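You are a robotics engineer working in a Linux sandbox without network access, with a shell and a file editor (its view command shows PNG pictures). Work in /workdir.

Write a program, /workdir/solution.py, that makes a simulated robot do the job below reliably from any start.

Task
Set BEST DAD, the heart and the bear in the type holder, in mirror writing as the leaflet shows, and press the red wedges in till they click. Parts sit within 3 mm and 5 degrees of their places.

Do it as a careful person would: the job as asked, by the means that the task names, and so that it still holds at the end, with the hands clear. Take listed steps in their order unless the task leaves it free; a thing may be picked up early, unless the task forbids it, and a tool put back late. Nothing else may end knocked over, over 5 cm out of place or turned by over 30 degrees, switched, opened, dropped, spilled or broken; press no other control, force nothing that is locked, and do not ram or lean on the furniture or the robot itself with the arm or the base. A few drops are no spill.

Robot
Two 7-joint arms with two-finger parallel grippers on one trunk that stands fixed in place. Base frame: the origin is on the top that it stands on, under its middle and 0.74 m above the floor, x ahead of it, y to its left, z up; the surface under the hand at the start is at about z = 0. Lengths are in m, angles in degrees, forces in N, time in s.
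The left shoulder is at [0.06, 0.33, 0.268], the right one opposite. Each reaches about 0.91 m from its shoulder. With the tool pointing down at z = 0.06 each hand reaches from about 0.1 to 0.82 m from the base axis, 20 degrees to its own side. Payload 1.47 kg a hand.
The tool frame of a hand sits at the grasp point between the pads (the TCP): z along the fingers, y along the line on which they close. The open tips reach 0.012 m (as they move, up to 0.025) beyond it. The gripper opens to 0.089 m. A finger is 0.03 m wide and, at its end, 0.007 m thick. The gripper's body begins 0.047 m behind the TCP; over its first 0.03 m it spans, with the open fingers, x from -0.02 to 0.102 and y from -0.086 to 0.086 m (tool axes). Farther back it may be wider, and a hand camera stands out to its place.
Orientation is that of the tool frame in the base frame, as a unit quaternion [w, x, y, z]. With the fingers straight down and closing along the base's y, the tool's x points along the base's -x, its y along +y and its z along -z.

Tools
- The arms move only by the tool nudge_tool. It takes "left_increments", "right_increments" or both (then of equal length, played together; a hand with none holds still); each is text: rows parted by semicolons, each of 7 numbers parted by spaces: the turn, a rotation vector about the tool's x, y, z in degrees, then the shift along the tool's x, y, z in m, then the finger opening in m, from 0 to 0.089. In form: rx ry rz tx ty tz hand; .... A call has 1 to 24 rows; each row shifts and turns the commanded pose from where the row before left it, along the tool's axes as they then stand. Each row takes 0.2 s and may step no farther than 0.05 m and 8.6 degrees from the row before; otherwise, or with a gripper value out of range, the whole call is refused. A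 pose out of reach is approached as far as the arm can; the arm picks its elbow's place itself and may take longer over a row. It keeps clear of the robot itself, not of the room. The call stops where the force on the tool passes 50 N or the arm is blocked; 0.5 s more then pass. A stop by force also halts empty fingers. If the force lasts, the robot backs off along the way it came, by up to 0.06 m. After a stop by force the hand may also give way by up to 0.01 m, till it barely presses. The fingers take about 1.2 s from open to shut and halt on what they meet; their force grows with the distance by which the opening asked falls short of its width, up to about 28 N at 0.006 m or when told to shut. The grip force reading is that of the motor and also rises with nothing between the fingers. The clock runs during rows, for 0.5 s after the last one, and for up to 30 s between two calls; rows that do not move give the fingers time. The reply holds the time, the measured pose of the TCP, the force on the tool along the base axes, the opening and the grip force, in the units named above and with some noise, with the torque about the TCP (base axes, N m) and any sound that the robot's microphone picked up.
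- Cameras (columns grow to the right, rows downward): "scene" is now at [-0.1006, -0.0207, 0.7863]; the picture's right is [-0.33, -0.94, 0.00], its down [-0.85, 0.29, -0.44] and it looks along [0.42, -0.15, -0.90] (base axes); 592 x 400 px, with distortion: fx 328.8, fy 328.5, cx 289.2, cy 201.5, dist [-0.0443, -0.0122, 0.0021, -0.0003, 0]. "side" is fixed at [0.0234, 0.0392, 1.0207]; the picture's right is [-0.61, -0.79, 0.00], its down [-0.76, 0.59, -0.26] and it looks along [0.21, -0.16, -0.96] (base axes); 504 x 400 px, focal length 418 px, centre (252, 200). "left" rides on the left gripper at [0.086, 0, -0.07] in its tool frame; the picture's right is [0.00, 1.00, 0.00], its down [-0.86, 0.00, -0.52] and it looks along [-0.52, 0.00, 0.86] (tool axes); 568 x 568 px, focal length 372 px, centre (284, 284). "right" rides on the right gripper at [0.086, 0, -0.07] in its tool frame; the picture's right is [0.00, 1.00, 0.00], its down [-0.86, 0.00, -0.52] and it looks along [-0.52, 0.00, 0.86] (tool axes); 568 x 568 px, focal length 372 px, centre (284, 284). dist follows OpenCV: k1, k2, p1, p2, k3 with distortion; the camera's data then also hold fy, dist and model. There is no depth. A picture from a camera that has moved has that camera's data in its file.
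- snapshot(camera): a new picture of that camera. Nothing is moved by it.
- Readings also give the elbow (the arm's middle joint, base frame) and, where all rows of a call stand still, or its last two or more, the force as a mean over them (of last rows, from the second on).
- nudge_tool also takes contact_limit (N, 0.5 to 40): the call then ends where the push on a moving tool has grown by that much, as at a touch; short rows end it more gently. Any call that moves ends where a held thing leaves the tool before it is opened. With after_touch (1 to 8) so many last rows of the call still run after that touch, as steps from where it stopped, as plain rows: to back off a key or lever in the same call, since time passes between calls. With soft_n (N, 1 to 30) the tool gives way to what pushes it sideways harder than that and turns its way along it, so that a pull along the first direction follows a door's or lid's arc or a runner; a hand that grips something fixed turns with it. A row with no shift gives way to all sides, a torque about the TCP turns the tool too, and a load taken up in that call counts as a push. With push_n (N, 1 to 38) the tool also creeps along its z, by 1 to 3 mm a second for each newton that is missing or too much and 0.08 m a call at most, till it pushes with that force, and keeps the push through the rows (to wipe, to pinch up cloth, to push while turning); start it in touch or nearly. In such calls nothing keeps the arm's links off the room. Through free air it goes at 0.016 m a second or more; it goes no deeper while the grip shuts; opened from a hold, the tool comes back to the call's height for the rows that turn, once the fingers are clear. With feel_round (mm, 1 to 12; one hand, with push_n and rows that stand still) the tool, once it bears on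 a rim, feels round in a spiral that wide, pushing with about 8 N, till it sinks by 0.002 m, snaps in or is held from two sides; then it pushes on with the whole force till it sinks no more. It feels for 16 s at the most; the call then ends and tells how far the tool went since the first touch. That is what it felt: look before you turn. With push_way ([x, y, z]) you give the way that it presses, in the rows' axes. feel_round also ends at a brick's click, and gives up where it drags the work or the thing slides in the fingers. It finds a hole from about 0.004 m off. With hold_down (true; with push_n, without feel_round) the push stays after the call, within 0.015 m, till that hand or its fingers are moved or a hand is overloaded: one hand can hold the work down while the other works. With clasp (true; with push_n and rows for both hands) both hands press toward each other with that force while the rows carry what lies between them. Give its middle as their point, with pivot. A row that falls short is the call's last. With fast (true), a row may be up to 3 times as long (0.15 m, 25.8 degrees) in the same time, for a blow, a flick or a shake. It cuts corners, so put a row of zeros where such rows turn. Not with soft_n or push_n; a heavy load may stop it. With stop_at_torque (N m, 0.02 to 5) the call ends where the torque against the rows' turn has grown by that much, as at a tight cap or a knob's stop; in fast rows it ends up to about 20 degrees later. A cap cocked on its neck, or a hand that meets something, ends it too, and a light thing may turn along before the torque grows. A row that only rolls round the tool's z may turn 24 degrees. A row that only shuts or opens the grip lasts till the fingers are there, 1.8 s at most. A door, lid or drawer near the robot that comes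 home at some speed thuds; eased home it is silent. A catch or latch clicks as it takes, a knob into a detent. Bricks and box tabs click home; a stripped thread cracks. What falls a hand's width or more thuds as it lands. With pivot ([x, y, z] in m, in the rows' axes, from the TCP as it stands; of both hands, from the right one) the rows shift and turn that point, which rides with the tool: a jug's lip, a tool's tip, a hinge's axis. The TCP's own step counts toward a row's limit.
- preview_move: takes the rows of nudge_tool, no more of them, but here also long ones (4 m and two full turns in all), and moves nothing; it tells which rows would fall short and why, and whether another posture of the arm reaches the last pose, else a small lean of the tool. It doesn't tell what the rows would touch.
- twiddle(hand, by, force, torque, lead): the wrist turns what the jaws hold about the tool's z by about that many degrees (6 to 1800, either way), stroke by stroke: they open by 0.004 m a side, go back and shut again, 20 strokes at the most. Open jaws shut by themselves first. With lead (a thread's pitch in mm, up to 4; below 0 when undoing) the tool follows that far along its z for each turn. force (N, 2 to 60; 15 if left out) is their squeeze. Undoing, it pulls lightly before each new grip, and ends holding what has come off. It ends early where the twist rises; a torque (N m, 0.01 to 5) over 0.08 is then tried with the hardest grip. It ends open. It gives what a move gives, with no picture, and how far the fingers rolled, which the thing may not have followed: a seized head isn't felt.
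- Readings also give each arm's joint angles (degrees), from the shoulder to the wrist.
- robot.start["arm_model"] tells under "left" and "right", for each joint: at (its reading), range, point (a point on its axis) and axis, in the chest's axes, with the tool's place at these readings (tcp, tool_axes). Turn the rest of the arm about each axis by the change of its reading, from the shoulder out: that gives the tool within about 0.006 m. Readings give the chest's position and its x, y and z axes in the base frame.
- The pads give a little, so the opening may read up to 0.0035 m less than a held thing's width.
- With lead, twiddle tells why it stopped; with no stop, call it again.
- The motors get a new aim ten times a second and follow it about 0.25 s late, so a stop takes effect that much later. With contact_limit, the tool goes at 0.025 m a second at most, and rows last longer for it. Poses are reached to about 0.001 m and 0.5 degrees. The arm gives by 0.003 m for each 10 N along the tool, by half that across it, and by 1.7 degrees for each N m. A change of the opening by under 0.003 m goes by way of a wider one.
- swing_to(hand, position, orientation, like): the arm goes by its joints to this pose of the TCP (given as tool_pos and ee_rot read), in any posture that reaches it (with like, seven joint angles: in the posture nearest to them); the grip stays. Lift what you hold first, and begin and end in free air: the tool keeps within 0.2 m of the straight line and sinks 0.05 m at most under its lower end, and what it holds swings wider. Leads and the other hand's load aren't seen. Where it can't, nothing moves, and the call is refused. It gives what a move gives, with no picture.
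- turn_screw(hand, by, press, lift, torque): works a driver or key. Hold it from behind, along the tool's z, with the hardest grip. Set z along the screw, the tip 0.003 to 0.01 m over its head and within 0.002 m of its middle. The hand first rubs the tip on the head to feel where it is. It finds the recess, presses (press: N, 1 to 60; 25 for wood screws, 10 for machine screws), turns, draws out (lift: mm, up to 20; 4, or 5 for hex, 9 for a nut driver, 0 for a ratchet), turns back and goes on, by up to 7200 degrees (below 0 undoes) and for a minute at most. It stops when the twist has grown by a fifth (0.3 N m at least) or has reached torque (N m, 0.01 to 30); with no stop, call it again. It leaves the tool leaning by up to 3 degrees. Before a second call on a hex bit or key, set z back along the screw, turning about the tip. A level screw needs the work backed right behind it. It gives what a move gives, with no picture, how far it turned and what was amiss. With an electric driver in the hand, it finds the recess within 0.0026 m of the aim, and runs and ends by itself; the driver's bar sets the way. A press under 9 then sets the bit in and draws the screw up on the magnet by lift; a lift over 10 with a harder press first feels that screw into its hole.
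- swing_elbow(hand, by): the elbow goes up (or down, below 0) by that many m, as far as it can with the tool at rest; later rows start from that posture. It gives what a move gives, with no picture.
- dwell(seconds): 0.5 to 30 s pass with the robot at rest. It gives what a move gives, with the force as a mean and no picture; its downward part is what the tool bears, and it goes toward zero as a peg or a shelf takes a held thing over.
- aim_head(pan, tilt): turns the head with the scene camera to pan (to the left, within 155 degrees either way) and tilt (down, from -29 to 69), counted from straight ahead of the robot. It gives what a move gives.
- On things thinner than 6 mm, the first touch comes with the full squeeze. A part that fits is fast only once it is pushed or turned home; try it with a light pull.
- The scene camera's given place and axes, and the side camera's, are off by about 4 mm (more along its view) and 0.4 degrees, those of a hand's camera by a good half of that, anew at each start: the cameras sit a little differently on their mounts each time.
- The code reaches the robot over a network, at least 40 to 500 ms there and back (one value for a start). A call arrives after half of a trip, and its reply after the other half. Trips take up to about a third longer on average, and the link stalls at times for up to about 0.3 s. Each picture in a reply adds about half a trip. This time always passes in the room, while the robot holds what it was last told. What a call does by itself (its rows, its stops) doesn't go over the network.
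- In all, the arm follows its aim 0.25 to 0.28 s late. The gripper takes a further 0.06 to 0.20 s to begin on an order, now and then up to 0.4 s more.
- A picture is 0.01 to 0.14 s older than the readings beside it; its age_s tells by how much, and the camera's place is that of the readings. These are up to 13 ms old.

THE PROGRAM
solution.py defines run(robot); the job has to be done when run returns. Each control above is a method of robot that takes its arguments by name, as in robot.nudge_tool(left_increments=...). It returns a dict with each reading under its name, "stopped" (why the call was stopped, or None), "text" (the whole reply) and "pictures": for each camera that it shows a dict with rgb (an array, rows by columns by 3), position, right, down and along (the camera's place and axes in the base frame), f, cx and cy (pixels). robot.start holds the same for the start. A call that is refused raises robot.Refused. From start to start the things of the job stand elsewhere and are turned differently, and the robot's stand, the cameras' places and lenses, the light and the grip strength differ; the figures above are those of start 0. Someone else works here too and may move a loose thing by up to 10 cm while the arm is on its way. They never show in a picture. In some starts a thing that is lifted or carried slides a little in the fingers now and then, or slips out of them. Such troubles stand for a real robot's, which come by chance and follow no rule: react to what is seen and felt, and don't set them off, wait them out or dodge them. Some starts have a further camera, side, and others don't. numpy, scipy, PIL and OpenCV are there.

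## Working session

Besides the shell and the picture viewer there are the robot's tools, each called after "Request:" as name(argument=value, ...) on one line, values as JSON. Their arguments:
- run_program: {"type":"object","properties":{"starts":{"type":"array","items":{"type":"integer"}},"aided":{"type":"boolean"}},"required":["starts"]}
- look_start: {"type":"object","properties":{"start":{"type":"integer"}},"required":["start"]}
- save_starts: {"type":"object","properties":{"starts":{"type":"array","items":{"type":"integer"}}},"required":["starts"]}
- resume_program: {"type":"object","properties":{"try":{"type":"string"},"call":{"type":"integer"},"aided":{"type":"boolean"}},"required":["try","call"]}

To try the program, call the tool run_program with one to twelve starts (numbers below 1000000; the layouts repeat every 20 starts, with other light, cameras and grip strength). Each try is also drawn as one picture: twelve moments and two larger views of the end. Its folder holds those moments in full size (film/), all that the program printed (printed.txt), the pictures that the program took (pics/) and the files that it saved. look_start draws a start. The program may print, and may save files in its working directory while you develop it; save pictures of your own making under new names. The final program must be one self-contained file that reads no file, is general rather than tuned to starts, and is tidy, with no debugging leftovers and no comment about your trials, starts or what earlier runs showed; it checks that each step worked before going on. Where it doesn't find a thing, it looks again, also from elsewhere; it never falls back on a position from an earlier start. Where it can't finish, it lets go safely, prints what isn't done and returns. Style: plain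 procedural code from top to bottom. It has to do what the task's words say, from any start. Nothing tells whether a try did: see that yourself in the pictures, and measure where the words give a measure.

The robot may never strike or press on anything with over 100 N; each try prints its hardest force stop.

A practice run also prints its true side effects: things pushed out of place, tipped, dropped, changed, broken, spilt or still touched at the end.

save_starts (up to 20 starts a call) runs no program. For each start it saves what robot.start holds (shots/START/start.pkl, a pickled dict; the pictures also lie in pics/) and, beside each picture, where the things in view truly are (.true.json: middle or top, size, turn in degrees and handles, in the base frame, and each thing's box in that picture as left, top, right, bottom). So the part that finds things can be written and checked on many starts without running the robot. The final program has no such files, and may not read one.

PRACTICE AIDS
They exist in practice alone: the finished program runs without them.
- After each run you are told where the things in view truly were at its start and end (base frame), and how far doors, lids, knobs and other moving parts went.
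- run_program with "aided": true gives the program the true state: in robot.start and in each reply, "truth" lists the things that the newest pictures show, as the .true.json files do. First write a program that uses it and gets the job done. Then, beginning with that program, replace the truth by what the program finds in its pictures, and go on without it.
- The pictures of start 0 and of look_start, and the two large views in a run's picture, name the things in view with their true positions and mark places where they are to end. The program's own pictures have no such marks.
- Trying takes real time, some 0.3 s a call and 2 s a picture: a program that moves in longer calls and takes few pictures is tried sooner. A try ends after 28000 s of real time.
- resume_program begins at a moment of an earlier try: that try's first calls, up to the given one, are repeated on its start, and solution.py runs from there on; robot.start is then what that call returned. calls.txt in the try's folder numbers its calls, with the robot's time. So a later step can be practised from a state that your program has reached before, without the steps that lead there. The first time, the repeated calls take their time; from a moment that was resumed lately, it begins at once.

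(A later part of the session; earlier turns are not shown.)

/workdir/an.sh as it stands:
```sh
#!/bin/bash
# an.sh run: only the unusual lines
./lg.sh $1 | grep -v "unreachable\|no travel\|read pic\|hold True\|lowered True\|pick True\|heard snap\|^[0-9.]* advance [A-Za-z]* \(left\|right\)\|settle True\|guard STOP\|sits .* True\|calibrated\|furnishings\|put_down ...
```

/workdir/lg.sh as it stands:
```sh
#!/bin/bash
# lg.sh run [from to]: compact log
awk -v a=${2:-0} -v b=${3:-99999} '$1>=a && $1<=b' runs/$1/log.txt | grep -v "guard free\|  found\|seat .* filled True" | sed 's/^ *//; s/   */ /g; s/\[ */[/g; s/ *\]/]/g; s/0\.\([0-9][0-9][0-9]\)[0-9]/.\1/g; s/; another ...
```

```bash
cd /workdir && cat src/d_search.py; cat build.sh
```

```text
# ---------------------------------------------------------------- finding things

LEVEL = np.cos(np.radians(27))


def top_view(view, middle, half, step):
    """The view redrawn as if taken straight down, with one pixel for each step at the height of middle."""
    counts = np.round(np.broadcast_to(half, 2) / step).astype(int)
    x, y = np.meshgrid(np.arange(-counts[0], counts[0] + 1), np.arange(counts[1], -counts[1] - 1, -1))
    ground = middle + step * np.stack([x, y, 0 * x], -1)
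    pixels = project(view, ground)
    eye = view["camera"][:3, 3]
    top = {"camera": make_pose(eye, np.diag([1.0, -1.0, -1.0])), "f": (eye[2] - middle[2]) / step, "ground": ground,
           "centre": counts + (eye - middle)[:2] * [1, -1] / step, "rgb": sample(view["rgb"], pixels),
           "free": cv2.erode(sample(view["free"], pixels), np.ones((3, 3), np.uint8))}
    top["gx"], top["gy"] = (gradient * top["free"][..., None] for gradient in gradients(top["rgb"]))
    return top


def edge_maps(top):
    """Evidence for plain and for printed edges of 16 directions, at half the resolution."""
    maps = []
    for dark_inside in (False, True):
        for angle in np.arange(8 + 8 * dark_inside) * np.pi / 8:
            strength, _ = edge_strength(top["gx"], top["gy"], np.float32([np.cos(angle), np.sin(angle)]), dark_inside)
            merit = cv2.dilate(np.float32(evidence(strength, dark_inside)), np.ones((3, 3)))
            maps.append(((merit - 1.3 * CHANCE) * top["free"])[::2, ::2])
    return np.array(maps, np.float32)


def slide_models(views, guesses, middle, reach, step):
    """Slide each guess, a model with many poses, level over the pictures; gives the best scores and their poses."""
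    shifts = int(round(reach / step))
    window = 2 * shifts + 1
    totals = [np.zeros((len(poses), window ** 2), np.float32) for _, poses in guesses]
    for view in views:
        top = top_view(view, middle, step * (shifts + round(0.046 / step)), step / 2)
        maps = sliding_window_view(edge_maps(top), (window, window), (1, 2))
        top["free"] = np.ones_like(top["free"])
        for total, (model, poses) in zip(totals, guesses):
            _, pixels, normals, weights = seen_edges(top, model, poses)
            use = weights.max(0) > 0
            direction = np.round(np.arctan2(normals[:, use, 1], normals[:, use, 0]) * 8 / np.pi).astype(int)
            layer = np.where(model["dark_inside"][use], 8 + direction % 16, direction % 8)
            cells = np.clip(np.round(pixels[:, use] / 2).astype(int) - shifts, 0, maps.shape[1] - 1)
            patches = maps[layer, cells[..., 1], cells[..., 0]].reshape(len(poses), use.sum(), -1)
            total += (np.float32(weights[:, None, use]) @ patches)[:, 0]
    results = []
    for total, (_, poses) in zip(totals, guesses):
        row, column = np.divmod(total.argmax(1), window)
        moved = poses.copy()
        moved[:, 0, 3] += (column - shifts) * step
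        moved[:, 1, 3] -= (row - shifts) * step
        results.append((total.max(1), moved))
    return results


def half_height(kind, axes):
    """How far a part with these axes reaches below its middle."""
    return np.abs(axes[2]) @ SIZES[kind] / 2 + (RELIEF if axes[2, 2] < -0.9 else 0.0)


def supports(job, place):
    """Planes on which a part near this place may rest: the table, the board, the board's rim or the holder."""
    local = transform(inverse(job["board"]), [*place[:2], 0])[:2]
    beyond = np.abs(local) - BOARD_SIZE[:2] / 2
    heights = [0.0] * int(beyond.max() > -0.005) + [BOARD_SIZE[2]] * int(beyond.max() < 0.015)
    if (np.abs(local) < HOLDER_SIZE[:2] / 2 + 0.005).all():
        heights += [HOLDER_TOP + lift for lift in (-SLOT_DEPTH, 0.0, 0.0118)]
    planes = [make_pose([*place[:2], height]) for height in heights]
    if -0.01 < beyond.max() < 0.04:
        axis = beyond.argmax()
        outward = job["board"][:3, axis] * np.sign(local[axis])
        for slope in np.radians([12, 24]):
            axes = Rotation.from_rotvec(np.cross([0, 0, slope], outward)).as_matrix()
            planes.append(make_pose([*place[:2], BOARD_SIZE[2] - beyond.max() * np.tan(slope)], axes))
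    return planes


def warmth(rgb):
    """Above 0.15 or so for wood and red, about 0 for paper and metal, below 0 for blue."""
    return (rgb[..., 0].astype(np.float32) - rgb[..., 2]) / (rgb.sum(-1, dtype=np.float32) + 9)


def colours_of(views, kind, pose):
    points = transform(pose, box_points(-0.38 * SIZES[kind], 0.38 * SIZES[kind], 0.005))
    pixels = [project(view, points)[None] for view in views]
    return np.vstack([sample(view["rgb"], at)[sample(view["free"], at) > 0] for view, at in zip(views, pixels)])


def wooden_share(views, kind, pose):
    colours = colours_of(views, kind, pose)
    return (warmth(colours) > 0.1).sum() / max(len(colours), 1)


def colour_fits(views, kind, pose):
    """A wedge is red all over; the other parts are mostly wood."""
    red, green, blue = colours_of(views, kind, pose).T.astype(float)
    all_red = ((red > 1.6 * green) & (red - green > 3 * (green - blue))).sum() > 0.7 * len(red)
    return all_red == (kind == "wedge") and wooden_share(views, kind, pose) > 0.4


def face_up(part):
    return part["pose"][2, 2] > LEVEL


def askew(part):
    return np.abs(part["pose"][2, :3]).max() <= LEVEL


def near_holder(job, points, margin):
    return box_distance(points, job["holder"], HOLDER_SIZE * [1, 1, 10]) < margin


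def better(first, second):
    return max(filter(None, [first, second]), key=lambda reading: reading["score"], default=None)


def clear(reading):
    return reading is not None and reading["share"] > 0.5


def same_reading(first, second):
    """Whether two readings agree: on where the face points and, if it points up, on what it shows and which way."""
    axes = first["pose"][:3, :3].T @ second["pose"][:3, :3]
    along = abs(axes[0, 0]) if first["kind"] == "wedge" else axes[0, 0]
    return axes[2, 2] > 0.8 and (not face_up(first) or first["kind"] == second["kind"] and along > 0.8)


def resting_poses(kind, axes, foot):
    """Poses of a part with each of these axes, standing on the height of foot and right over it."""
    poses = np.tile(np.eye(4), (len(axes), 1, 1))
    poses[:, :3, :3], poses[:, :3, 3] = axes, foot
    poses[:, 2, 3] += [half_height(kind, turned) for turned in axes]
    return poses


def best_reading(views, peaks, tries):
    """Fit the likeliest guesses (score, kind, whether it leans, pose); gives the best with its lead over any other."""
    readings = []
    for _, kind, leaning, pose in sorted(peaks, key=lambda peak: -peak[0]):
        if not colour_fits(views, kind, pose):
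            continue
        pose, _ = fit_pose(views, FINE_MODELS[kind], pose, LEANING_SLACK if leaning else RESTING_SLACK)
        score, share = match_score(views, FINE_MODELS[kind], pose)
        readings.append({"kind": kind, "pose": pose, "score": score * (0.85 if leaning else 1), "share": share})
        if len(readings) == tries:
            break
    if not readings:
        return None
    best = max(readings, key=lambda reading: reading["score"])
    best["lead"] = best["score"] - max([0] + [other["score"] for other in readings if not same_reading(best, other)])
    return best


def read_part(job, views, place, reach, step, tries):
    """What part rests on one of its sides within reach of the place, and how."""
    yaws = turn("z", np.arange(0, 360, 6 if step < 0.0015 else 10)[:, None])
    guesses, labels = [], []
    for plane in supports(job, place):
        leaning = plane[2, 2] < 0.999
        for kind, model in COARSE_MODELS.items():
            for rest in RESTS[:1 if leaning else None]:
                poses = np.tile(np.eye(4), (len(yaws), 1, 1))
                poses[:, :3, :3] = plane[:3, :3] @ yaws @ rest
                poses[:, :3, 3] = plane[:3, 3] + [0, 0, half_height(kind, rest) / plane[2, 2]]
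                guesses.append((model, poses))
                labels.append((kind, leaning))
    peaks = []
    for label, (scores, poses) in zip(labels, slide_models(views, guesses, np.array([*place[:2], 0.02]), reach, step)):
        tops = np.flatnonzero((scores >= np.roll(scores, 1)) & (scores > np.roll(scores, -1)))
        tops = tops[tops < len(yaws) // 2] if label[0] == "wedge" and poses[0, 2, 2] ** 2 > 0.999 else tops
        peaks += [(scores[index], *label, poses[index]) for index in tops]
    return best_reading(views, peaks, tries)


def read_askew(job, views, place, others):
    """The same for a part that lies anyhow, even on top of others: first a plain block is found, then its face."""
    whole = [{**view, "free": view["open"]} for view in views]
    heights = [plane[2, 3] for plane in supports(job, place) if plane[2, 2] > 0.999]
    feet = np.arange(min(heights), max(heights) + 0.001, 0.003)
    middle, blocks = np.array([*place[:2], np.mean(feet) + 0.012]), []
    for kind, model in PLAIN_MODELS.items():
        guesses = [(model, resting_poses(kind, ANY_TURNS, [*place[:2], foot])) for foot in feet]
        scores, poses = map(np.concatenate, zip(*slide_models(whole, guesses, middle, 0.016, 0.002)))
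        likely = (pose for pose in poses[np.argsort(-scores)[:1500]] if wooden_share(whole, kind, pose) > 0.6
                  and not any(overlap({"kind": kind, "pose": pose}, other) for other in others))
        fits = [fit_pose(whole, model, pose, LEANING_SLACK, reaches=LONG_REACHES[3:])[0] for pose in islice(likely, 25)]
        blocks += sorted(fits, key=lambda pose: -match_score(views, model, pose)[0])[:3]
    if not blocks:
        return None
    poses = np.array([block @ make_pose([0, 0, 0], axes) for block in blocks for axes in SQUARE_TURNS])
    results = slide_models(whole, [(model, poses) for model in COARSE_MODELS.values()], middle, 0.002, 0.001)
    return best_reading(views, [(score, kind, True, pose) for kind, result in zip(COARSE_MODELS, results)
                                for score, pose in zip(*result)], 40)


def find_patch(mask, ground, size, margin):
    """The level pose of the rectangle, about square to the robot, that the mask fills best and overlaps least."""
    step, centre = ground[0, 1, 0] - ground[0, 0, 0], (mask.shape[1] // 2, mask.shape[0] // 2)
    inner, outer = (tuple(2 * np.round((size[::-1] / 2 + rim) / step).astype(int) + 1) for rim in (0, margin))
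    best = (-np.inf, None)
    for yaw in np.arange(-20, 20.1, 0.5):
        matrix = cv2.getRotationMatrix2D(centre, -yaw, 1)
        turned = cv2.warpAffine(np.float32(mask), matrix, mask.shape[::-1])
        inside, around = (cv2.boxFilter(turned, -1, box, normalize=False, borderType=cv2.BORDER_CONSTANT)
                          for box in (inner, outer))
        _, merit, _, pixel = cv2.minMaxLoc(2 * inside - around)
        if merit > best[0]:
            column, row = cv2.invertAffineTransform(matrix) @ [*pixel, 1]
            best = (merit, make_pose(ground[0, 0] + [column * step, -row * step, 0], turn("z", yaw - 90)))
    return best[1]


def find_furnishings(job, views):
    """Find the blue board and the foot of the white leaflet behind it."""
    tops = [top_view(view, np.array([0.3, 0, 0.005]), [0.34, 0.6], 0.002) for view in views]
    ground, seen = tops[0]["ground"], sum(top["free"] for top in tops)
    colour = sum(warmth(top["rgb"]) * top["free"] for top in tops) / np.maximum(seen, 1)
    board = find_patch((seen > 0) & (colour < 0.02), ground, BOARD_SIZE[:2], 0.02)
    board, _ = fit_pose(views, BOARD_MODEL, board, SURVEY_SLACK, reaches=LONG_REACHES)
    job["board"] = levelled(board, BOARD_SIZE[2] / 2)
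    behind = transform(inverse(job["board"]), ground)[..., 1] > BOARD_SIZE[1] / 2 + 0.008
    paper = behind & (seen > 0) & (colour < 0.55 * np.median(colour[seen > 0]))
    foot = find_patch(paper & (np.cumsum(paper, 1) <= 10), ground, np.array([LEAFLET_SIZE[0], 0.02]), 0.02)
    job["leaflet"] = nudged(foot, [0, -0.01, -0.005, 0, 0, 0])


def find_holder(job, views, guess, slack, mount_slack=None):
    """Fit the holder to one camera's views from starts round the guess; gives the mount's error, or None if unsure."""
    def fit(shift):
        start = shifted(levelled(guess, HOLDER_TOP), [*shift, 0])
        holder, mount = fit_pose(views, HOLDER_MODEL, start, slack, mount_slack=mount_slack, reaches=LONG_REACHES)
        return match_score(views, HOLDER_MODEL, holder)[1], holder, mount

    share, holder, mount = max(map(fit, product((0, -0.007, 0.007), repeat=2)), key=lambda result: result[0])
    if share < 0.6:
        return None
    job["holder"] = levelled(holder, HOLDER_TOP)
    return mount


def corner_places(job, views):
    """Places on the free table where the pictures show corners, as any block makes them; the clearest come first."""
    corners = []
    for view in views:
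        top = top_view(view, np.array([0.3, view["camera"][1, 3], 0.02]), [0.34, 0.42], 0.001)
        products = (top["gx"] * top["gx"], top["gx"] * top["gy"], top["gy"] * top["gy"])
        xx, xy, yy = (cv2.GaussianBlur(product.sum(2), (0, 0), 9) for product in products)
        least = np.sqrt(np.maximum((xx + yy) / 2 - np.hypot((xx - yy) / 2, xy), 0))
        warm = cv2.blur(np.float32(warmth(top["rgb"]) > 0.12) * top["free"], (21, 21)) > 0.25
        peaks = (least == cv2.dilate(least, np.ones((15, 15)))) & (least > 0.02) & warm
        corners += zip(least[peaks], top["ground"][peaks])
    places = []
    for _, place in sorted(corners, key=lambda corner: -corner[0]):
        in_reach = abs(transform(inverse(job["board"]), place)[0]) < 0.48 and 0 < place[0] < 0.6
        new = all(np.linalg.norm(place - other) > 0.012 for other in places)
        if in_reach and new and room_clearance(job, place[None]) > 0.005:
            places.append(place)
    return places


def shows(view, place, radius):
    """Whether the view shows all round this place."""
    ring = place + radius * np.array([[0, 0, 0], [1, 0, 0], [-1, 0, 0], [0, 1, 0], [0, -1, 0]])
    return sample(view["open"], project(view, ring)[None]).all()


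def without(view, parts):
    """The view with these parts masked out."""
    free = view["free"].copy()
    for part in parts:
        half = SIZES[part["kind"]] / 2 + 0.001
        pixels = project(view, transform(part["pose"], box_points(-half, half, 1.0)))
        cv2.fillConvexPoly(free, cv2.convexHull(np.round(pixels).astype(np.int32)), 0)
    return {**view, "free": free}


def find_parts(job, views):
    """Replace the list of loose parts by what these views show; while some are missing, also seek them askew."""
    views, missing = [without(view, seated_parts(job)) for view in views], sum(not s["filled"] for s in job["seats"])
    left = [(job["holder"] @ seat["pose"])[:3, 3] for seat in job["seats"] if seat["used"] and not seat["filled"]]
    parts = []
    for anyhow, place in product((False, True), left + corner_places(job, views)):
        known = list(filter(clear, parts))
        showing = sorted((view for view in views if shows(view, place, 0.02)),
                         key=lambda view: np.linalg.norm(view["camera"][:3, 3] - place))
        if not showing or any(box_distance(place, part["pose"], SIZES[part["kind"]]) < 0.006 for part in known):
            continue
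        if not anyhow:
            part = read_part(job, [without(view, known) for view in showing[:2]], place, 0.022, 0.002, 10)
        elif near_holder(job, place, 0.002) and len(distinct(job, parts, 40)) < missing:
            part = read_askew(job, [without(view, known) for view in showing[:4]], place, known + seated_parts(job))
        else:
            continue
        if part and part["share"] > 0.35:
            parts.append({**part, "inspected": False})
    job["parts"] = distinct(job, parts, 20)[:missing]


def distinct(job, readings, least_score):
    """The readings, best first, but for those that take up the room of a better one or of a seated part."""
    parts = []
    for part in sorted(readings, key=lambda reading: -reading["score"] * reading["share"]):
        if part["score"] > least_score and not any(overlap(part, other) for other in parts + seated_parts(job)):
            parts.append(part)
    return parts


def overlap(first, second):
    core = transform(first["pose"], box_points(-SIZES[first["kind"]] / 4, SIZES[first["kind"]] / 4, 0.004))
    return box_distance(core, second["pose"], SIZES[second["kind"]]) < 0
#!/bin/bash
# build.sh [final]: concatenates src/*.py into solution.py (with logging unless 'final')
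cd /workdir; cat src/[a-g]_*.py > solution.py; [ "$1" = final ] || cat devlog.py >> solution.py; python -m py_compile solution.py && wc -l solution.py
```

Request:
run_program(starts=[87,110,111,113,115,118,119,120,121,123,136,142])

```text
start 87: the program ran to its end; ended at 1049 s after 618 calls; force stops 0; side effects: none; picture: runs/032_start87/film.png
truly, at the start (base frame, m): wood type letter middle [0.231, -0.271, 0.011], turned -156.0 degrees; wood type letter middle [0.186, 0.383, 0.011], turned 110.0 degrees; wood type letter middle [0.294, -0.256, 0.011], turned -178.0 degrees; wood type letter middle [0.323, 0.285, 0.02], turned -156.0 degrees; wood type letter middle [0.173, 0.187, 0.02], turned 121.0 degrees; wood type letter middle [0.341, 0.397, 0.011], turned 163.0 degrees; wood type letter middle [0.243, -0.179, 0.02], turned -153.0 degrees; heart block middle [0.101, 0.077, 0.011], turned -142.0 degrees; bear block middle [0.354, -0.251, 0.011], turned -37.0 degrees; locking wedge middle [0.227, 0.272, 0.019], turned -104.0 degrees; locking wedge middle [0.167, 0.118, 0.019], turned 136.0 degrees; locking wedge middle [0.357, 0.122, 0.019], turned -25.0 degrees; type leaflet middle [0.532, 0.114, 0.133], turned -83.0 degrees; type holder middle [0.27, 0.05, 0.017], turned -90.0 degrees; setting board middle [0.27, 0.05, 0.008], turned -90.0 degrees; guest towel middle [0.397, 0.599, 0.023], its own corners [[0.522, 0.628, 0.001], [0.409, 0.641, 0.004], [0.251, 0.656, 0.003], [0.384, 0.557, 0.017]], 18% lying open
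truly, at the end (base frame, m): wood type letter middle [0.29, -0.026, 0.025], turned -90.0 degrees; wood type letter middle [0.291, -0.009, 0.025], turned -90.0 degrees; wood type letter middle [0.291, 0.006, 0.025], turned -90.0 degrees; wood type letter middle [0.291, 0.022, 0.025], turned -90.0 degrees; wood type letter middle [0.249, 0.014, 0.025], turned -90.0 degrees; wood type letter middle [0.249, -0.006, 0.025], turned -90.0 degrees; wood type letter middle [0.249, -0.026, 0.025], turned -90.0 degrees; heart block middle [0.249, 0.034, 0.025], turned -90.0 degrees; bear block middle [0.27, 0.095, 0.025], turned -90.0 degrees; locking wedge middle [0.249, 0.054, 0.024], turned -90.0 degrees; locking wedge middle [0.291, 0.041, 0.024], turned 90.0 degrees; locking wedge middle [0.27, 0.125, 0.024], turned -90.0 degrees; blue t-shirt middle [0.367, -0.479, 0.032], its own corners (two of the hem, then the upper outer ends) [[0.446, -0.474, 0.001], [0.374, -0.483, 0.001], [0.318, -0.381, 0.001], [0.422, -0.556, 0.001]], the middle of its top edge [0.283, -0.457, 0.005], 21% lying open; guest towel middle [0.397, 0.599, 0.023], its own corners [[0.522, 0.628, 0.001], [0.409, 0.641, 0.004], [0.251, 0.656, 0.003], [0.384, 0.557, 0.017]], 18% lying open
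All parts are set and the three wedges have clicked.

start 110: the program ran to its end; ended at 975 s after 605 calls; force stops 0; side effects: none; picture: runs/032_start110/film.png
truly, at the start (base frame, m): wood type letter middle [0.374, 0.16, 0.02], turned 43.0 degrees; wood type letter middle [0.12, 0.173, 0.011], turned 58.0 degrees; wood type letter middle [0.116, -0.066, 0.011], turned -100.0 degrees; wood type letter middle [0.172, 0.201, 0.02], turned 21.0 degrees; wood type letter middle [0.242, 0.395, 0.011], turned 65.0 degrees; wood type letter middle [0.198, 0.422, 0.011], turned 34.0 degrees; wood type letter middle [0.205, -0.217, 0.011], turned 161.0 degrees; heart block middle [0.175, 0.156, 0.02], turned -164.0 degrees; bear block middle [0.29, -0.093, 0.02], turned -116.0 degrees; locking wedge middle [0.363, 0.063, 0.019], turned 62.0 degrees; locking wedge middle [0.258, -0.196, 0.01], turned 65.0 degrees; locking wedge middle [0.218, 0.363, 0.009], turned 103.0 degrees; type leaflet middle [0.536, 0.04, 0.133], turned -88.0 degrees; type holder middle [0.27, 0.1, 0.017], turned -90.0 degrees; setting board middle [0.27, 0.1, 0.008], turned -90.0 degrees
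truly, at the end (base frame, m): wood type letter middle [0.291, 0.024, 0.025], turned -90.0 degrees; wood type letter middle [0.291, 0.041, 0.025], turned -90.0 degrees; wood type letter middle [0.29, 0.056, 0.025], turned -90.0 degrees; wood type letter middle [0.29, 0.072, 0.025], turned -90.0 degrees; wood type letter middle [0.249, 0.065, 0.025], turned -90.0 degrees; wood type letter middle [0.249, 0.044, 0.025], turned -90.0 degrees; wood type letter middle [0.249, 0.024, 0.025], turned -90.0 degrees; heart block middle [0.249, 0.084, 0.025], turned -90.0 degrees; bear block middle [0.27, 0.145, 0.025], turned -90.0 degrees; locking wedge middle [0.249, 0.104, 0.024], turned -90.0 degrees; locking wedge middle [0.291, 0.091, 0.024], turned -90.0 degrees; locking wedge middle [0.27, 0.175, 0.024], turned -90.0 degrees; blue t-shirt middle [0.367, -0.429, 0.032], its own corners (two of the hem, then the upper outer ends) [[0.446, -0.425, 0.001], [0.374, -0.433, 0.001], [0.318, -0.331, 0.001], [0.422, -0.506, 0.001]], the middle of its top edge [0.283, -0.407, 0.005], 21% lying open; guest towel middle [0.397, 0.649, 0.023], its own corners [[0.522, 0.678, 0.001], [0.409, 0.69, 0.004], [0.251, 0.706, 0.003], [0.384, 0.606, 0.017]], 18% lying open
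All parts are set and the three wedges have clicked.

start 111: the program ran to its end; ended at 1409 s after 887 calls; force stops 0; side effects: none; picture: runs/032_start111/film.png
truly, at the start (base frame, m): wood type letter middle [0.23, -0.004, 0.02], turned 140.0 degrees; wood type letter middle [0.165, 0.113, 0.011], turned -28.0 degrees; wood type letter middle [0.232, 0.051, 0.02], turned -18.0 degrees; wood type letter middle [0.45, 0.026, 0.009], turned -167.0 degrees; wood type letter middle [0.135, 0.197, 0.011], turned 107.0 degrees; wood type letter middle [0.16, 0.013, 0.011], turned 70.0 degrees; wood type letter middle [0.17, 0.058, 0.011], turned -169.0 degrees; heart block middle [0.407, -0.046, 0.02], turned 27.0 degrees; bear block middle [0.397, -0.337, 0.011], turned -136.0 degrees; locking wedge middle [0.414, 0.292, 0.01], turned 159.0 degrees; locking wedge middle [0.33, -0.258, 0.01], turned 178.0 degrees; locking wedge middle [0.423, 0.164, 0.019], turned 26.0 degrees; type leaflet middle [0.586, 0.01, 0.133], turned -91.0 degrees; type holder middle [0.32, 0.0, 0.017], turned -90.0 degrees; setting board middle [0.32, 0.0, 0.008], turned -90.0 degrees; guest towel middle [0.447, 0.549, 0.023], its own corners [[0.572, 0.578, 0.001], [0.459, 0.59, 0.004], [0.301, 0.606, 0.003], [0.434, 0.506, 0.017]], 18% lying open
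truly, at the end (base frame, m): wood type letter middle [0.341, -0.076, 0.025], turned -90.0 degrees; wood type letter middle [0.341, -0.059, 0.025], turned -90.0 degrees; wood type letter middle [0.341, -0.044, 0.025], turned -90.0 degrees; wood type letter middle [0.341, -0.027, 0.025], turned -89.0 degrees; wood type letter middle [0.298, -0.076, 0.025], turned -90.0 degrees; wood type letter middle [0.298, -0.056, 0.025], turned -90.0 degrees; wood type letter middle [0.299, -0.036, 0.025], turned -90.0 degrees; heart block middle [0.299, -0.016, 0.025], turned -90.0 degrees; bear block middle [0.319, 0.045, 0.025], turned -90.0 degrees; locking wedge middle [0.299, 0.004, 0.024], turned 90.0 degrees; locking wedge middle [0.32, 0.074, 0.024], turned 90.0 degrees; locking wedge middle [0.341, -0.009, 0.024], turned 90.0 degrees; blue t-shirt middle [0.417, -0.529, 0.032], its own corners (two of the hem, then the upper outer ends) [[0.496, -0.525, 0.001], [0.424, -0.533, 0.001], [0.368, -0.431, 0.001], [0.472, -0.606, 0.001]], the middle of its top edge [0.333, -0.507, 0.005], 21% lying open; guest towel middle [0.447, 0.549, 0.023], its own corners [[0.572, 0.578, 0.001], [0.459, 0.59, 0.004], [0.301, 0.606, 0.003], [0.434, 0.506, 0.017]], 18% lying open
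All parts are set and the three wedges have clicked.

start 113: the program ran to its end; ended at 1140 s after 683 calls; force stops 0; side effects: none; picture: runs/032_start113/film.png
truly, at the start (base frame, m): wood type letter middle [0.128, -0.11, 0.011], turned -37.0 degrees; wood type letter middle [0.317, 0.184, 0.02], turned 22.0 degrees; wood type letter middle [0.159, -0.022, 0.011], turned -78.0 degrees; wood type letter middle [0.193, 0.008, 0.009], turned 45.0 degrees; wood type letter middle [0.391, -0.024, 0.02], turned -4.0 degrees; wood type letter middle [0.161, 0.112, 0.011], turned -72.0 degrees; wood type letter middle [0.418, -0.289, 0.011], turned -39.0 degrees; heart block middle [0.394, -0.158, 0.02], turned 129.0 degrees; bear block middle [0.137, -0.188, 0.011], turned -110.0 degrees; locking wedge middle [0.454, 0.072, 0.01], turned -162.0 degrees; locking wedge middle [0.402, 0.063, 0.019], turned 107.0 degrees; locking wedge middle [0.334, 0.261, 0.01], turned 98.0 degrees; type leaflet middle [0.601, 0.008, 0.133], turned -88.0 degrees; type holder middle [0.32, 0.0, 0.017], turned -90.0 degrees; setting board middle [0.32, 0.0, 0.008], turned -90.0 degrees; blue t-shirt middle [0.417, -0.529, 0.032], its own corners (two of the hem, then the upper outer ends) [[0.496, -0.524, 0.001], [0.424, -0.533, 0.001], [0.368, -0.431, 0.001], [0.472, -0.606, 0.001]], the middle of its top edge [0.333, -0.507, 0.005], 21% lying open
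truly, at the end (base frame, m): wood type letter middle [0.342, -0.076, 0.025], turned -90.0 degrees; wood type letter middle [0.342, -0.059, 0.025], turned -90.0 degrees; wood type letter middle [0.342, -0.044, 0.025], turned -90.0 degrees; wood type letter middle [0.341, -0.028, 0.025], turned -90.0 degrees; wood type letter middle [0.3, -0.076, 0.025], turned -90.0 degrees; wood type letter middle [0.299, -0.056, 0.025], turned -90.0 degrees; wood type letter middle [0.299, -0.036, 0.025], turned -90.0 degrees; heart block middle [0.299, -0.016, 0.025], turned -90.0 degrees; bear block middle [0.32, 0.045, 0.025], turned -90.0 degrees; locking wedge middle [0.341, -0.009, 0.024], turned -89.0 degrees; locking wedge middle [0.299, 0.004, 0.024], turned 90.0 degrees; locking wedge middle [0.32, 0.075, 0.024], turned 90.0 degrees; blue t-shirt middle [0.417, -0.529, 0.032], its own corners (two of the hem, then the upper outer ends) [[0.496, -0.524, 0.001], [0.424, -0.533, 0.001], [0.368, -0.431, 0.001], [0.472, -0.606, 0.001]], the middle of its top edge [0.333, -0.507, 0.005], 21% lying open; guest towel middle [0.447, 0.549, 0.023], its own corners [[0.572, 0.578, 0.001], [0.459, 0.591, 0.004], [0.301, 0.606, 0.003], [0.434, 0.507, 0.017]], 18% lying open
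All parts are set and the three wedges have clicked.

start 115: the program ran to its end; ended at 1327 s after 706 calls; force stops 0; side effects: none; picture: runs/032_start115/film.png
truly, at the start (base frame, m): wood type letter middle [0.181, -0.134, 0.011], turned 139.0 degrees; wood type letter middle [0.239, -0.002, 0.02], turned 55.0 degrees; wood type letter middle [0.217, 0.22, 0.02], turned 61.0 degrees; wood type letter middle [0.184, 0.177, 0.009], turned -101.0 degrees; wood type letter middle [0.285, 0.279, 0.02], turned 14.0 degrees; wood type letter middle [0.143, -0.023, 0.011], turned -171.0 degrees; wood type letter middle [0.217, -0.216, 0.011], turned 25.0 degrees; heart block middle [0.417, 0.093, 0.02], turned 148.0 degrees; bear block middle [0.357, -0.084, 0.02], turned 173.0 degrees; locking wedge middle [0.155, 0.206, 0.01], turned -172.0 degrees; locking wedge middle [0.266, -0.121, 0.019], turned -127.0 degrees; locking wedge middle [0.197, 0.318, 0.009], turned -41.0 degrees; type holder middle [0.32, 0.1, 0.017], turned -90.0 degrees; setting board middle [0.32, 0.1, 0.008], turned -90.0 degrees; type leaflet middle [0.573, 0.019, 0.133], turned -93.0 degrees; blue t-shirt middle [0.417, -0.429, 0.032], its own corners (two of the hem, then the upper outer ends) [[0.496, -0.424, 0.001], [0.424, -0.433, 0.001], [0.368, -0.331, 0.001], [0.472, -0.506, 0.001]], the middle of its top edge [0.333, -0.407, 0.005], 21% lying open
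truly, at the end (base frame, m): wood type letter middle [0.341, 0.024, 0.025], turned -90.0 degrees; wood type letter middle [0.34, 0.041, 0.025], turned -90.0 degrees; wood type letter middle [0.341, 0.056, 0.025], turned -90.0 degrees; wood type letter middle [0.34, 0.072, 0.025], turned -90.0 degrees; wood type letter middle [0.298, 0.024, 0.025], turned -90.0 degrees; wood type letter middle [0.298, 0.044, 0.025], turned -90.0 degrees; wood type letter middle [0.299, 0.064, 0.025], turned -90.0 degrees; heart block middle [0.298, 0.084, 0.025], turned -90.0 degrees; bear block middle [0.319, 0.145, 0.025], turned -90.0 degrees; locking wedge middle [0.341, 0.091, 0.024], turned 90.0 degrees; locking wedge middle [0.299, 0.104, 0.024], turned 90.0 degrees; locking wedge middle [0.319, 0.175, 0.024], turned 91.0 degrees; blue t-shirt middle [0.417, -0.429, 0.032], its own corners (two of the hem, then the upper outer ends) [[0.496, -0.424, 0.001], [0.424, -0.433, 0.001], [0.368, -0.331, 0.001], [0.472, -0.506, 0.001]], the middle of its top edge [0.333, -0.407, 0.005], 21% lying open; guest towel middle [0.447, 0.649, 0.023], its own corners [[0.572, 0.678, 0.001], [0.459, 0.691, 0.004], [0.301, 0.706, 0.003], [0.434, 0.607, 0.017]], 18% lying open
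All parts are set and the three wedges have clicked.

start 118: the program ran to its end; ended at 1189 s after 722 calls; force stops 0; side effects: none; picture: runs/032_start118/film.png
truly, at the start (base frame, m): wood type letter middle [0.199, -0.032, 0.009], turned -81.0 degrees; wood type letter middle [0.25, 0.034, 0.02], turned 103.0 degrees; wood type letter middle [0.33, 0.02, 0.02], turned -112.0 degrees; wood type letter middle [0.142, 0.124, 0.011], turned -94.0 degrees; wood type letter middle [0.351, 0.221, 0.011], turned 145.0 degrees; wood type letter middle [0.445, 0.234, 0.011], turned -141.0 degrees; wood type letter middle [0.155, -0.039, 0.011], turned 74.0 degrees; heart block middle [0.321, -0.322, 0.02], turned -163.0 degrees; bear block middle [0.4, -0.344, 0.02], turned 158.0 degrees; locking wedge middle [0.193, -0.14, 0.01], turned 46.0 degrees; locking wedge middle [0.15, -0.24, 0.01], turned 69.0 degrees; locking wedge middle [0.404, -0.128, 0.019], turned 175.0 degrees; type leaflet middle [0.577, -0.036, 0.133], turned -92.0 degrees; type holder middle [0.32, -0.1, 0.017], turned -90.0 degrees; setting board middle [0.32, -0.1, 0.008], turned -90.0 degrees; guest towel middle [0.447, 0.449, 0.023], its own corners [[0.572, 0.478, 0.001], [0.459, 0.491, 0.004], [0.301, 0.506, 0.003], [0.434, 0.407, 0.017]], 18% lying open
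truly, at the end (base frame, m): wood type letter middle [0.341, -0.176, 0.025], turned -90.0 degrees; wood type letter middle [0.341, -0.159, 0.025], turned -90.0 degrees; wood type letter middle [0.341, -0.143, 0.025], turned -90.0 degrees; wood type letter middle [0.341, -0.127, 0.025], turned -90.0 degrees; wood type letter middle [0.299, -0.136, 0.025], turned -90.0 degrees; wood type letter middle [0.299, -0.156, 0.025], turned -90.0 degrees; wood type letter middle [0.299, -0.176, 0.025], turned -90.0 degrees; heart block middle [0.299, -0.116, 0.025], turned -90.0 degrees; bear block middle [0.32, -0.055, 0.025], turned -90.0 degrees; locking wedge middle [0.299, -0.096, 0.024], turned -90.0 degrees; locking wedge middle [0.32, -0.025, 0.024], turned -90.0 degrees; locking wedge middle [0.341, -0.109, 0.024], turned 90.0 degrees; blue t-shirt middle [0.417, -0.629, 0.032], its own corners (two of the hem, then the upper outer ends) [[0.496, -0.624, 0.001], [0.424, -0.633, 0.001], [0.368, -0.531, 0.001], [0.472, -0.706, 0.001]], the middle of its top edge [0.333, -0.607, 0.005], 21% lying open; guest towel middle [0.447, 0.449, 0.023], its own corners [[0.572, 0.478, 0.001], [0.459, 0.491, 0.004], [0.301, 0.506, 0.003], [0.434, 0.407, 0.017]], 18% lying open
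All parts are set and the three wedges have clicked.

start 119: the program ran to its end; ended at 1132 s after 678 calls; force stops 0; side effects: none; picture: runs/032_start119/film.png
truly, at the start (base frame, m): wood type letter middle [0.156, 0.086, 0.011], turned -108.0 degrees; wood type letter middle [0.424, 0.249, 0.02], turned 86.0 degrees; wood type letter middle [0.301, -0.094, 0.02], turned 144.0 degrees; wood type letter middle [0.335, 0.288, 0.02], turned 144.0 degrees; wood type letter middle [0.39, 0.139, 0.02], turned -161.0 degrees; wood type letter middle [0.177, 0.216, 0.011], turned -51.0 degrees; wood type letter middle [0.456, 0.058, 0.011], turned -61.0 degrees; heart block middle [0.232, 0.089, 0.02], turned 118.0 degrees; bear block middle [0.41, -0.209, 0.011], turned -5.0 degrees; locking wedge middle [0.277, 0.394, 0.01], turned -61.0 degrees; locking wedge middle [0.219, -0.005, 0.019], turned 118.0 degrees; locking wedge middle [0.39, 0.064, 0.019], turned 120.0 degrees; type leaflet middle [0.577, 0.021, 0.133], turned -85.0 degrees; type holder middle [0.32, 0.1, 0.017], turned -90.0 degrees; guest towel middle [0.447, 0.649, 0.023], its own corners [[0.572, 0.678, 0.001], [0.459, 0.691, 0.004], [0.301, 0.706, 0.003], [0.434, 0.607, 0.017]], 18% lying open; setting board middle [0.32, 0.1, 0.008], turned -90.0 degrees
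truly, at the end (base frame, m): wood type letter middle [0.342, 0.024, 0.025], turned -90.0 degrees; wood type letter middle [0.342, 0.041, 0.025], turned -90.0 degrees; wood type letter middle [0.341, 0.056, 0.025], turned -90.0 degrees; wood type letter middle [0.341, 0.072, 0.025], turned -90.0 degrees; wood type letter middle [0.299, 0.024, 0.025], turned -90.0 degrees; wood type letter middle [0.3, 0.044, 0.025], turned -90.0 degrees; wood type letter middle [0.299, 0.064, 0.025], turned -90.0 degrees; heart block middle [0.299, 0.084, 0.025], turned -90.0 degrees; bear block middle [0.32, 0.145, 0.025], turned -90.0 degrees; locking wedge middle [0.32, 0.175, 0.024], turned -89.0 degrees; locking wedge middle [0.341, 0.091, 0.024], turned -89.0 degrees; locking wedge middle [0.299, 0.104, 0.024], turned 91.0 degrees; blue t-shirt middle [0.417, -0.429, 0.032], its own corners (two of the hem, then the upper outer ends) [[0.496, -0.424, 0.001], [0.424, -0.433, 0.001], [0.368, -0.331, 0.001], [0.472, -0.506, 0.001]], the middle of its top edge [0.333, -0.407, 0.005], 21% lying open; guest towel middle [0.447, 0.649, 0.023], its own corners [[0.572, 0.678, 0.001], [0.459, 0.691, 0.004], [0.301, 0.706, 0.003], [0.434, 0.607, 0.017]], 18% lying open
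All parts are set and the three wedges have clicked.

start 120: the program ran to its end; ended at 1341 s after 738 calls; force stops 0; side effects: none; picture: runs/032_start120/film.png
truly, at the start (base frame, m): wood type letter middle [0.141, -0.23, 0.011], turned -78.0 degrees; wood type letter middle [0.454, 0.156, 0.011], turned 106.0 degrees; wood type letter middle [0.216, -0.026, 0.02], turned -123.0 degrees; wood type letter middle [0.293, 0.18, 0.011], turned 40.0 degrees; wood type letter middle [0.338, 0.206, 0.011], turned -138.0 degrees; wood type letter middle [0.213, 0.18, 0.011], turned -81.0 degrees; wood type letter middle [0.408, -0.065, 0.02], turned -11.0 degrees; heart block middle [0.158, -0.164, 0.011], turned -90.0 degrees; bear block middle [0.303, -0.434, 0.011], turned -158.0 degrees; locking wedge middle [0.157, -0.072, 0.01], turned 144.0 degrees; locking wedge middle [0.39, -0.341, 0.019], turned -136.0 degrees; locking wedge middle [0.222, -0.071, 0.019], turned 101.0 degrees; type leaflet middle [0.595, -0.167, 0.133], turned -92.0 degrees; type holder middle [0.32, -0.1, 0.017], turned -90.0 degrees; setting board middle [0.32, -0.1, 0.008], turned -90.0 degrees
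truly, at the end (base frame, m): wood type letter middle [0.341, -0.176, 0.025], turned -90.0 degrees; wood type letter middle [0.341, -0.159, 0.025], turned -90.0 degrees; wood type letter middle [0.341, -0.144, 0.025], turned -90.0 degrees; wood type letter middle [0.341, -0.128, 0.025], turned -90.0 degrees; wood type letter middle [0.299, -0.176, 0.025], turned -90.0 degrees; wood type letter middle [0.299, -0.156, 0.025], turned -90.0 degrees; wood type letter middle [0.299, -0.136, 0.025], turned -90.0 degrees; heart block middle [0.299, -0.116, 0.025], turned -90.0 degrees; bear block middle [0.319, -0.055, 0.025], turned -90.0 degrees; locking wedge middle [0.32, -0.026, 0.024], turned -90.0 degrees; locking wedge middle [0.299, -0.096, 0.024], turned -90.0 degrees; locking wedge middle [0.341, -0.109, 0.024], turned 90.0 degrees; blue t-shirt middle [0.417, -0.629, 0.032], its own corners (two of the hem, then the upper outer ends) [[0.496, -0.624, 0.001], [0.424, -0.633, 0.001], [0.368, -0.531, 0.001], [0.472, -0.706, 0.001]], the middle of its top edge [0.333, -0.607, 0.005], 21% lying open; guest towel middle [0.447, 0.449, 0.023], its own corners [[0.572, 0.478, 0.001], [0.459, 0.491, 0.004], [0.301, 0.506, 0.003], [0.434, 0.407, 0.017]], 18% lying open
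truly, parts that move: light switch rocker turns from -7 (shut) to 7 (open) degrees: 7 at the start, 7 to 7 on the way, 7 at the end
All parts are set and the three wedges have clicked.

start 121: the program ran to its end; ended at 978 s after 628 calls; force stops 0; side effects: none; picture: runs/032_start121/film.png
truly, at the start (base frame, m): wood type letter middle [0.102, -0.163, 0.011], turned 109.0 degrees; wood type letter middle [0.216, 0.073, 0.02], turned -165.0 degrees; wood type letter middle [0.289, -0.191, 0.02], turned -158.0 degrees; wood type letter middle [0.127, 0.235, 0.011], turned 62.0 degrees; wood type letter middle [0.279, 0.205, 0.02], turned -63.0 degrees; wood type letter middle [0.2, 0.283, 0.011], turned -19.0 degrees; wood type letter middle [0.216, -0.175, 0.02], turned 14.0 degrees; heart block middle [0.219, 0.173, 0.02], turned -180.0 degrees; bear block middle [0.393, -0.286, 0.011], turned 4.0 degrees; locking wedge middle [0.157, -0.067, 0.01], turned -112.0 degrees; locking wedge middle [0.355, 0.137, 0.019], turned 78.0 degrees; locking wedge middle [0.392, -0.052, 0.019], turned -6.0 degrees; type leaflet middle [0.556, 0.069, 0.133], turned -86.0 degrees; type holder middle [0.32, 0.0, 0.017], turned -90.0 degrees; setting board middle [0.32, 0.0, 0.008], turned -90.0 degrees; blue t-shirt middle [0.417, -0.529, 0.032], its own corners (two of the hem, then the upper outer ends) [[0.496, -0.524, 0.001], [0.424, -0.533, 0.001], [0.368, -0.431, 0.001], [0.472, -0.606, 0.001]], the middle of its top edge [0.333, -0.507, 0.005], 21% lying open
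truly, at the end (base frame, m): wood type letter middle [0.341, -0.076, 0.025], turned -90.0 degrees; wood type letter middle [0.341, -0.059, 0.025], turned -90.0 degrees; wood type letter middle [0.341, -0.044, 0.025], turned -90.0 degrees; wood type letter middle [0.341, -0.028, 0.025], turned -90.0 degrees; wood type letter middle [0.299, -0.036, 0.025], turned -90.0 degrees; wood type letter middle [0.299, -0.056, 0.025], turned -90.0 degrees; wood type letter middle [0.299, -0.076, 0.025], turned -90.0 degrees; heart block middle [0.299, -0.016, 0.025], turned -90.0 degrees; bear block middle [0.32, 0.045, 0.025], turned -90.0 degrees; locking wedge middle [0.299, 0.004, 0.024], turned 89.0 degrees; locking wedge middle [0.32, 0.074, 0.024], turned -90.0 degrees; locking wedge middle [0.341, -0.009, 0.024], turned -91.0 degrees; blue t-shirt middle [0.417, -0.529, 0.032], its own corners (two of the hem, then the upper outer ends) [[0.496, -0.524, 0.001], [0.424, -0.533, 0.001], [0.368, -0.431, 0.001], [0.472, -0.606, 0.001]], the middle of its top edge [0.333, -0.507, 0.005], 21% lying open; guest towel middle [0.447, 0.549, 0.023], its own corners [[0.572, 0.578, 0.001], [0.459, 0.591, 0.004], [0.301, 0.606, 0.003], [0.434, 0.507, 0.017]], 18% lying open
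All parts are set and the three wedges have clicked.

start 123: the program ran to its end; ended at 1185 s after 721 calls; force stops 0; side effects: none; picture: runs/032_start123/film.png
truly, at the start (base frame, m): wood type letter middle [0.393, 0.036, 0.02], turned 150.0 degrees; wood type letter middle [0.447, 0.168, 0.008], turned 166.0 degrees; wood type letter middle [0.319, -0.202, 0.011], turned 18.0 degrees; wood type letter middle [0.186, 0.136, 0.011], turned 89.0 degrees; wood type letter middle [0.176, 0.099, 0.011], turned -159.0 degrees; wood type letter middle [0.315, 0.383, 0.011], turned 14.0 degrees; wood type letter middle [0.226, -0.22, 0.011], turned 144.0 degrees; heart block middle [0.159, 0.207, 0.011], turned -134.0 degrees; bear block middle [0.117, -0.058, 0.011], turned 65.0 degrees; locking wedge middle [0.17, 0.008, 0.01], turned -166.0 degrees; locking wedge middle [0.131, -0.127, 0.01], turned -123.0 degrees; locking wedge middle [0.232, 0.101, 0.019], turned -82.0 degrees; type leaflet middle [0.581, 0.155, 0.133], turned -90.0 degrees; type holder middle [0.32, 0.1, 0.017], turned -90.0 degrees; setting board middle [0.32, 0.1, 0.008], turned -90.0 degrees; blue t-shirt middle [0.417, -0.429, 0.032], its own corners (two of the hem, then the upper outer ends) [[0.496, -0.425, 0.001], [0.424, -0.433, 0.001], [0.368, -0.331, 0.001], [0.472, -0.506, 0.001]], the middle of its top edge [0.333, -0.407, 0.005], 21% lying open
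truly, at the end (base frame, m): wood type letter middle [0.341, 0.024, 0.025], turned -90.0 degrees; wood type letter middle [0.341, 0.041, 0.025], turned -90.0 degrees; wood type letter middle [0.341, 0.056, 0.025], turned -90.0 degrees; wood type letter middle [0.341, 0.072, 0.025], turned -90.0 degrees; wood type letter middle [0.299, 0.064, 0.025], turned -90.0 degrees; wood type letter middle [0.299, 0.044, 0.025], turned -90.0 degrees; wood type letter middle [0.299, 0.024, 0.025], turned -90.0 degrees; heart block middle [0.299, 0.084, 0.025], turned -90.0 degrees; bear block middle [0.32, 0.145, 0.025], turned -90.0 degrees; locking wedge middle [0.32, 0.175, 0.024], turned 90.0 degrees; locking wedge middle [0.341, 0.091, 0.024], turned -90.0 degrees; locking wedge middle [0.299, 0.104, 0.024], turned 90.0 degrees; blue t-shirt middle [0.417, -0.429, 0.032], its own corners (two of the hem, then the upper outer ends) [[0.496, -0.425, 0.001], [0.424, -0.433, 0.001], [0.368, -0.331, 0.001], [0.472, -0.506, 0.001]], the middle of its top edge [0.333, -0.407, 0.005], 21% lying open; guest towel middle [0.447, 0.649, 0.023], its own corners [[0.572, 0.678, 0.001], [0.459, 0.69, 0.004], [0.301, 0.706, 0.003], [0.434, 0.606, 0.017]], 18% lying open
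All parts are set and the three wedges have clicked.

start 136: the program ran to its end; ended at 1518 s after 816 calls; force stops 0; side effects: none; picture: runs/032_start136/film.png
truly, at the start (base frame, m): wood type letter middle [0.109, -0.057, 0.011], turned -130.0 degrees; wood type letter middle [0.11, 0.064, 0.011], turned -95.0 degrees; wood type letter middle [0.398, 0.138, 0.008], turned -101.0 degrees; wood type letter middle [0.135, 0.162, 0.011], turned 79.0 degrees; wood type letter middle [0.166, -0.085, 0.02], turned -93.0 degrees; wood type letter middle [0.192, 0.273, 0.011], turned -99.0 degrees; wood type letter middle [0.294, -0.316, 0.011], turned 102.0 degrees; heart block middle [0.12, -0.15, 0.011], turned 171.0 degrees; bear block middle [0.237, -0.259, 0.017], turned -93.0 degrees; locking wedge middle [0.335, 0.094, 0.019], turned 180.0 degrees; locking wedge middle [0.398, -0.13, 0.01], turned -96.0 degrees; locking wedge middle [0.125, 0.219, 0.01], turned -36.0 degrees; type leaflet middle [0.521, -0.033, 0.133], turned -93.0 degrees; type holder middle [0.27, 0.0, 0.017], turned -90.0 degrees; blue t-shirt middle [0.367, -0.529, 0.032], its own corners (two of the hem, then the upper outer ends) [[0.446, -0.524, 0.001], [0.374, -0.533, 0.001], [0.318, -0.431, 0.001], [0.422, -0.606, 0.001]], the middle of its top edge [0.283, -0.507, 0.005], 21% lying open; setting board middle [0.27, 0.0, 0.008], turned -90.0 degrees
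truly, at the end (base frame, m): wood type letter middle [0.29, -0.076, 0.025], turned -90.0 degrees; wood type letter middle [0.291, -0.059, 0.025], turned -90.0 degrees; wood type letter middle [0.291, -0.044, 0.025], turned -90.0 degrees; wood type letter middle [0.291, -0.028, 0.025], turned -90.0 degrees; wood type letter middle [0.248, -0.036, 0.025], turned -90.0 degrees; wood type letter middle [0.249, -0.056, 0.025], turned -90.0 degrees; wood type letter middle [0.249, -0.076, 0.025], turned -90.0 degrees; heart block middle [0.249, -0.016, 0.025], turned -90.0 degrees; bear block middle [0.27, 0.045, 0.025], turned -90.0 degrees; locking wedge middle [0.249, 0.004, 0.024], turned -90.0 degrees; locking wedge middle [0.27, 0.074, 0.024], turned 90.0 degrees; locking wedge middle [0.291, -0.009, 0.024], turned -90.0 degrees; blue t-shirt middle [0.367, -0.529, 0.032], its own corners (two of the hem, then the upper outer ends) [[0.446, -0.524, 0.001], [0.374, -0.533, 0.001], [0.318, -0.431, 0.001], [0.422, -0.606, 0.001]], the middle of its top edge [0.283, -0.507, 0.005], 21% lying open; guest towel middle [0.397, 0.549, 0.023], its own corners [[0.522, 0.578, 0.001], [0.409, 0.591, 0.004], [0.251, 0.606, 0.003], [0.384, 0.507, 0.017]], 18% lying open
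All parts are set and the three wedges have clicked.

start 142: the program ran to its end; ended at 1217 s after 693 calls; force stops 0; side effects: none; picture: runs/032_start142/film.png
truly, at the start (base frame, m): wood type letter middle [0.424, 0.017, 0.02], turned -70.0 degrees; wood type letter middle [0.35, 0.089, 0.02], turned 50.0 degrees; wood type letter middle [0.405, -0.111, 0.02], turned 14.0 degrees; wood type letter middle [0.223, 0.164, 0.009], turned -46.0 degrees; wood type letter middle [0.216, -0.043, 0.02], turned 149.0 degrees; wood type letter middle [0.178, -0.255, 0.011], turned -64.0 degrees; wood type letter middle [0.155, -0.134, 0.011], turned 42.0 degrees; heart block middle [0.246, -0.374, 0.011], turned 141.0 degrees; bear block middle [0.378, -0.281, 0.02], turned -133.0 degrees; locking wedge middle [0.177, 0.054, 0.01], turned 157.0 degrees; locking wedge middle [0.377, -0.371, 0.01], turned -104.0 degrees; locking wedge middle [0.22, 0.019, 0.019], turned 115.0 degrees; type holder middle [0.32, -0.1, 0.017], turned -90.0 degrees; setting board middle [0.32, -0.1, 0.008], turned -90.0 degrees; type leaflet middle [0.584, -0.048, 0.133], turned -85.0 degrees; light switch rocker middle [0.733, 0.35, 0.453], turned to 7.0 degrees (shut -7.0, open 7.0)
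truly, at the end (base frame, m): wood type letter middle [0.341, -0.176, 0.025], turned -90.0 degrees; wood type letter middle [0.341, -0.159, 0.025], turned -90.0 degrees; wood type letter middle [0.34, -0.144, 0.025], turned -90.0 degrees; wood type letter middle [0.34, -0.128, 0.025], turned -90.0 degrees; wood type letter middle [0.298, -0.136, 0.025], turned -90.0 degrees; wood type letter middle [0.299, -0.156, 0.025], turned -90.0 degrees; wood type letter middle [0.298, -0.176, 0.025], turned -90.0 degrees; heart block middle [0.298, -0.116, 0.025], turned -90.0 degrees; bear block middle [0.319, -0.055, 0.025], turned -90.0 degrees; locking wedge middle [0.299, -0.096, 0.024], turned -90.0 degrees; locking wedge middle [0.319, -0.026, 0.024], turned 90.0 degrees; locking wedge middle [0.341, -0.109, 0.024], turned 90.0 degrees; blue t-shirt middle [0.417, -0.629, 0.032], its own corners (two of the hem, then the upper outer ends) [[0.496, -0.624, 0.001], [0.424, -0.633, 0.001], [0.368, -0.531, 0.001], [0.472, -0.706, 0.001]], the middle of its top edge [0.333, -0.607, 0.005], 21% lying open; guest towel middle [0.447, 0.449, 0.023], its own corners [[0.572, 0.478, 0.001], [0.459, 0.491, 0.004], [0.301, 0.506, 0.003], [0.434, 0.407, 0.017]], 18% lying open
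truly, parts that move: light switch rocker turns from -7 (shut) to 7 (open) degrees: 7 at the start, 7 to 7 on the way, 7 at the end
All parts are set and the three wedges have clicked.
```

```bash
cd /workdir && for s in 87 110 111 113 115 118 119 120 121 123 136 142; do echo "=== $s"; ./an.sh 032_start$s | grep -v "  found\|# look_again\|# empty_hand\|advance -> False\|filled False\|! nudge_tool .* the held thing\| end calls\|BESTDADhb\.\.\.\|askew pic\|lowered False height 3" | sed 's/; the commanded pose is now the measured one//' | cut -c1-130 | head -24; done
```

```text
=== 87
609.7 hold False pic 37 [-1.6 0.2 0.7][0.1 -5.1 -0.1] free [-1.6 0.2 0.7][0.1 -5.1 -0.1] holder [0. 0.] -89.78 sh [0.77 0.75 0.77]
649.1 review 4 BESTDA...... [.269 .050]
=== 110
=== 111
257.0 review 4 B........... [3.201e-01 -1.000e-04]
681.9 !! stopped in row 13 (left hand): the held thing left the tool
701.1 review 4 BESTD....... [3.199e-01 -2.000e-04]
1021.1 !! stopped in row 10 (left hand): the held thing left the tool
1259.0 !! stopped in row 12 (right hand): the held thing left the tool
1280.8 review 4 BESTDADhbww. [.319 -.000]
=== 113
193.5 review 4 ............ [3.202e-01 1.000e-04]
=== 115
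=== 118
443.2 !! stopped in row 13 (left hand): the held thing left the tool
468.0 review 4 BEST........ [0.32 -.099]
897.4 !! stopped in row 11 (right hand): the held thing left the tool
=== 119
765.7 review 4 BESTDADh.... [0.32 .100]
=== 120
953.4 !! stopped in row 19 (left hand): the held thing left the tool
975.3 review 4 BESTDADhbw.. [.319 -.100]
=== 121
400.6 review 4 BES......... [3.2e-01 -3.0e-04]
438.7 advance -> None
=== 123
235.9 !! stopped in row 11 (left hand): the held thing left the tool
235.9 put_down (.357 -.085 .044 | -114 0 -0) None
266.9 review 4 B........... [.319 0.1]
=== 136
=== 142
```

```bash
cd /workdir && ls runs/032_start111 | grep -v "^s[0-9]*.pkl" ; head -3 runs/032_start111/calls.txt | cut -c1-250; grep -i "left the\|stopped" runs/032_start111/calls.txt | cut -c1-200 | awk '{$1=$1};1' | grep -vi "as much" | head; ./lg.sh 032_start121 425 480 | grep -v "  found" | cut -c1-200; df -h /workdir | tail -1
```

```text
calls.txt
film
film.png
log.txt
pics
printed.txt
solution.py
1 0.8 s nudge_tool
2 0.9 s preview_move
3 2.7 s nudge_tool
438.7 advance T right T +z0 (.074 .245 .010) yaw 63.4 sc 89 sh 0.69 lead 18
438.7 advance -> None
438.7 advance T left T +z0 (.074 .245 .010) yaw 63.4 sc 89 sh 0.69 lead 18
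/dev/vda        252G   13G   69G  16% /
```

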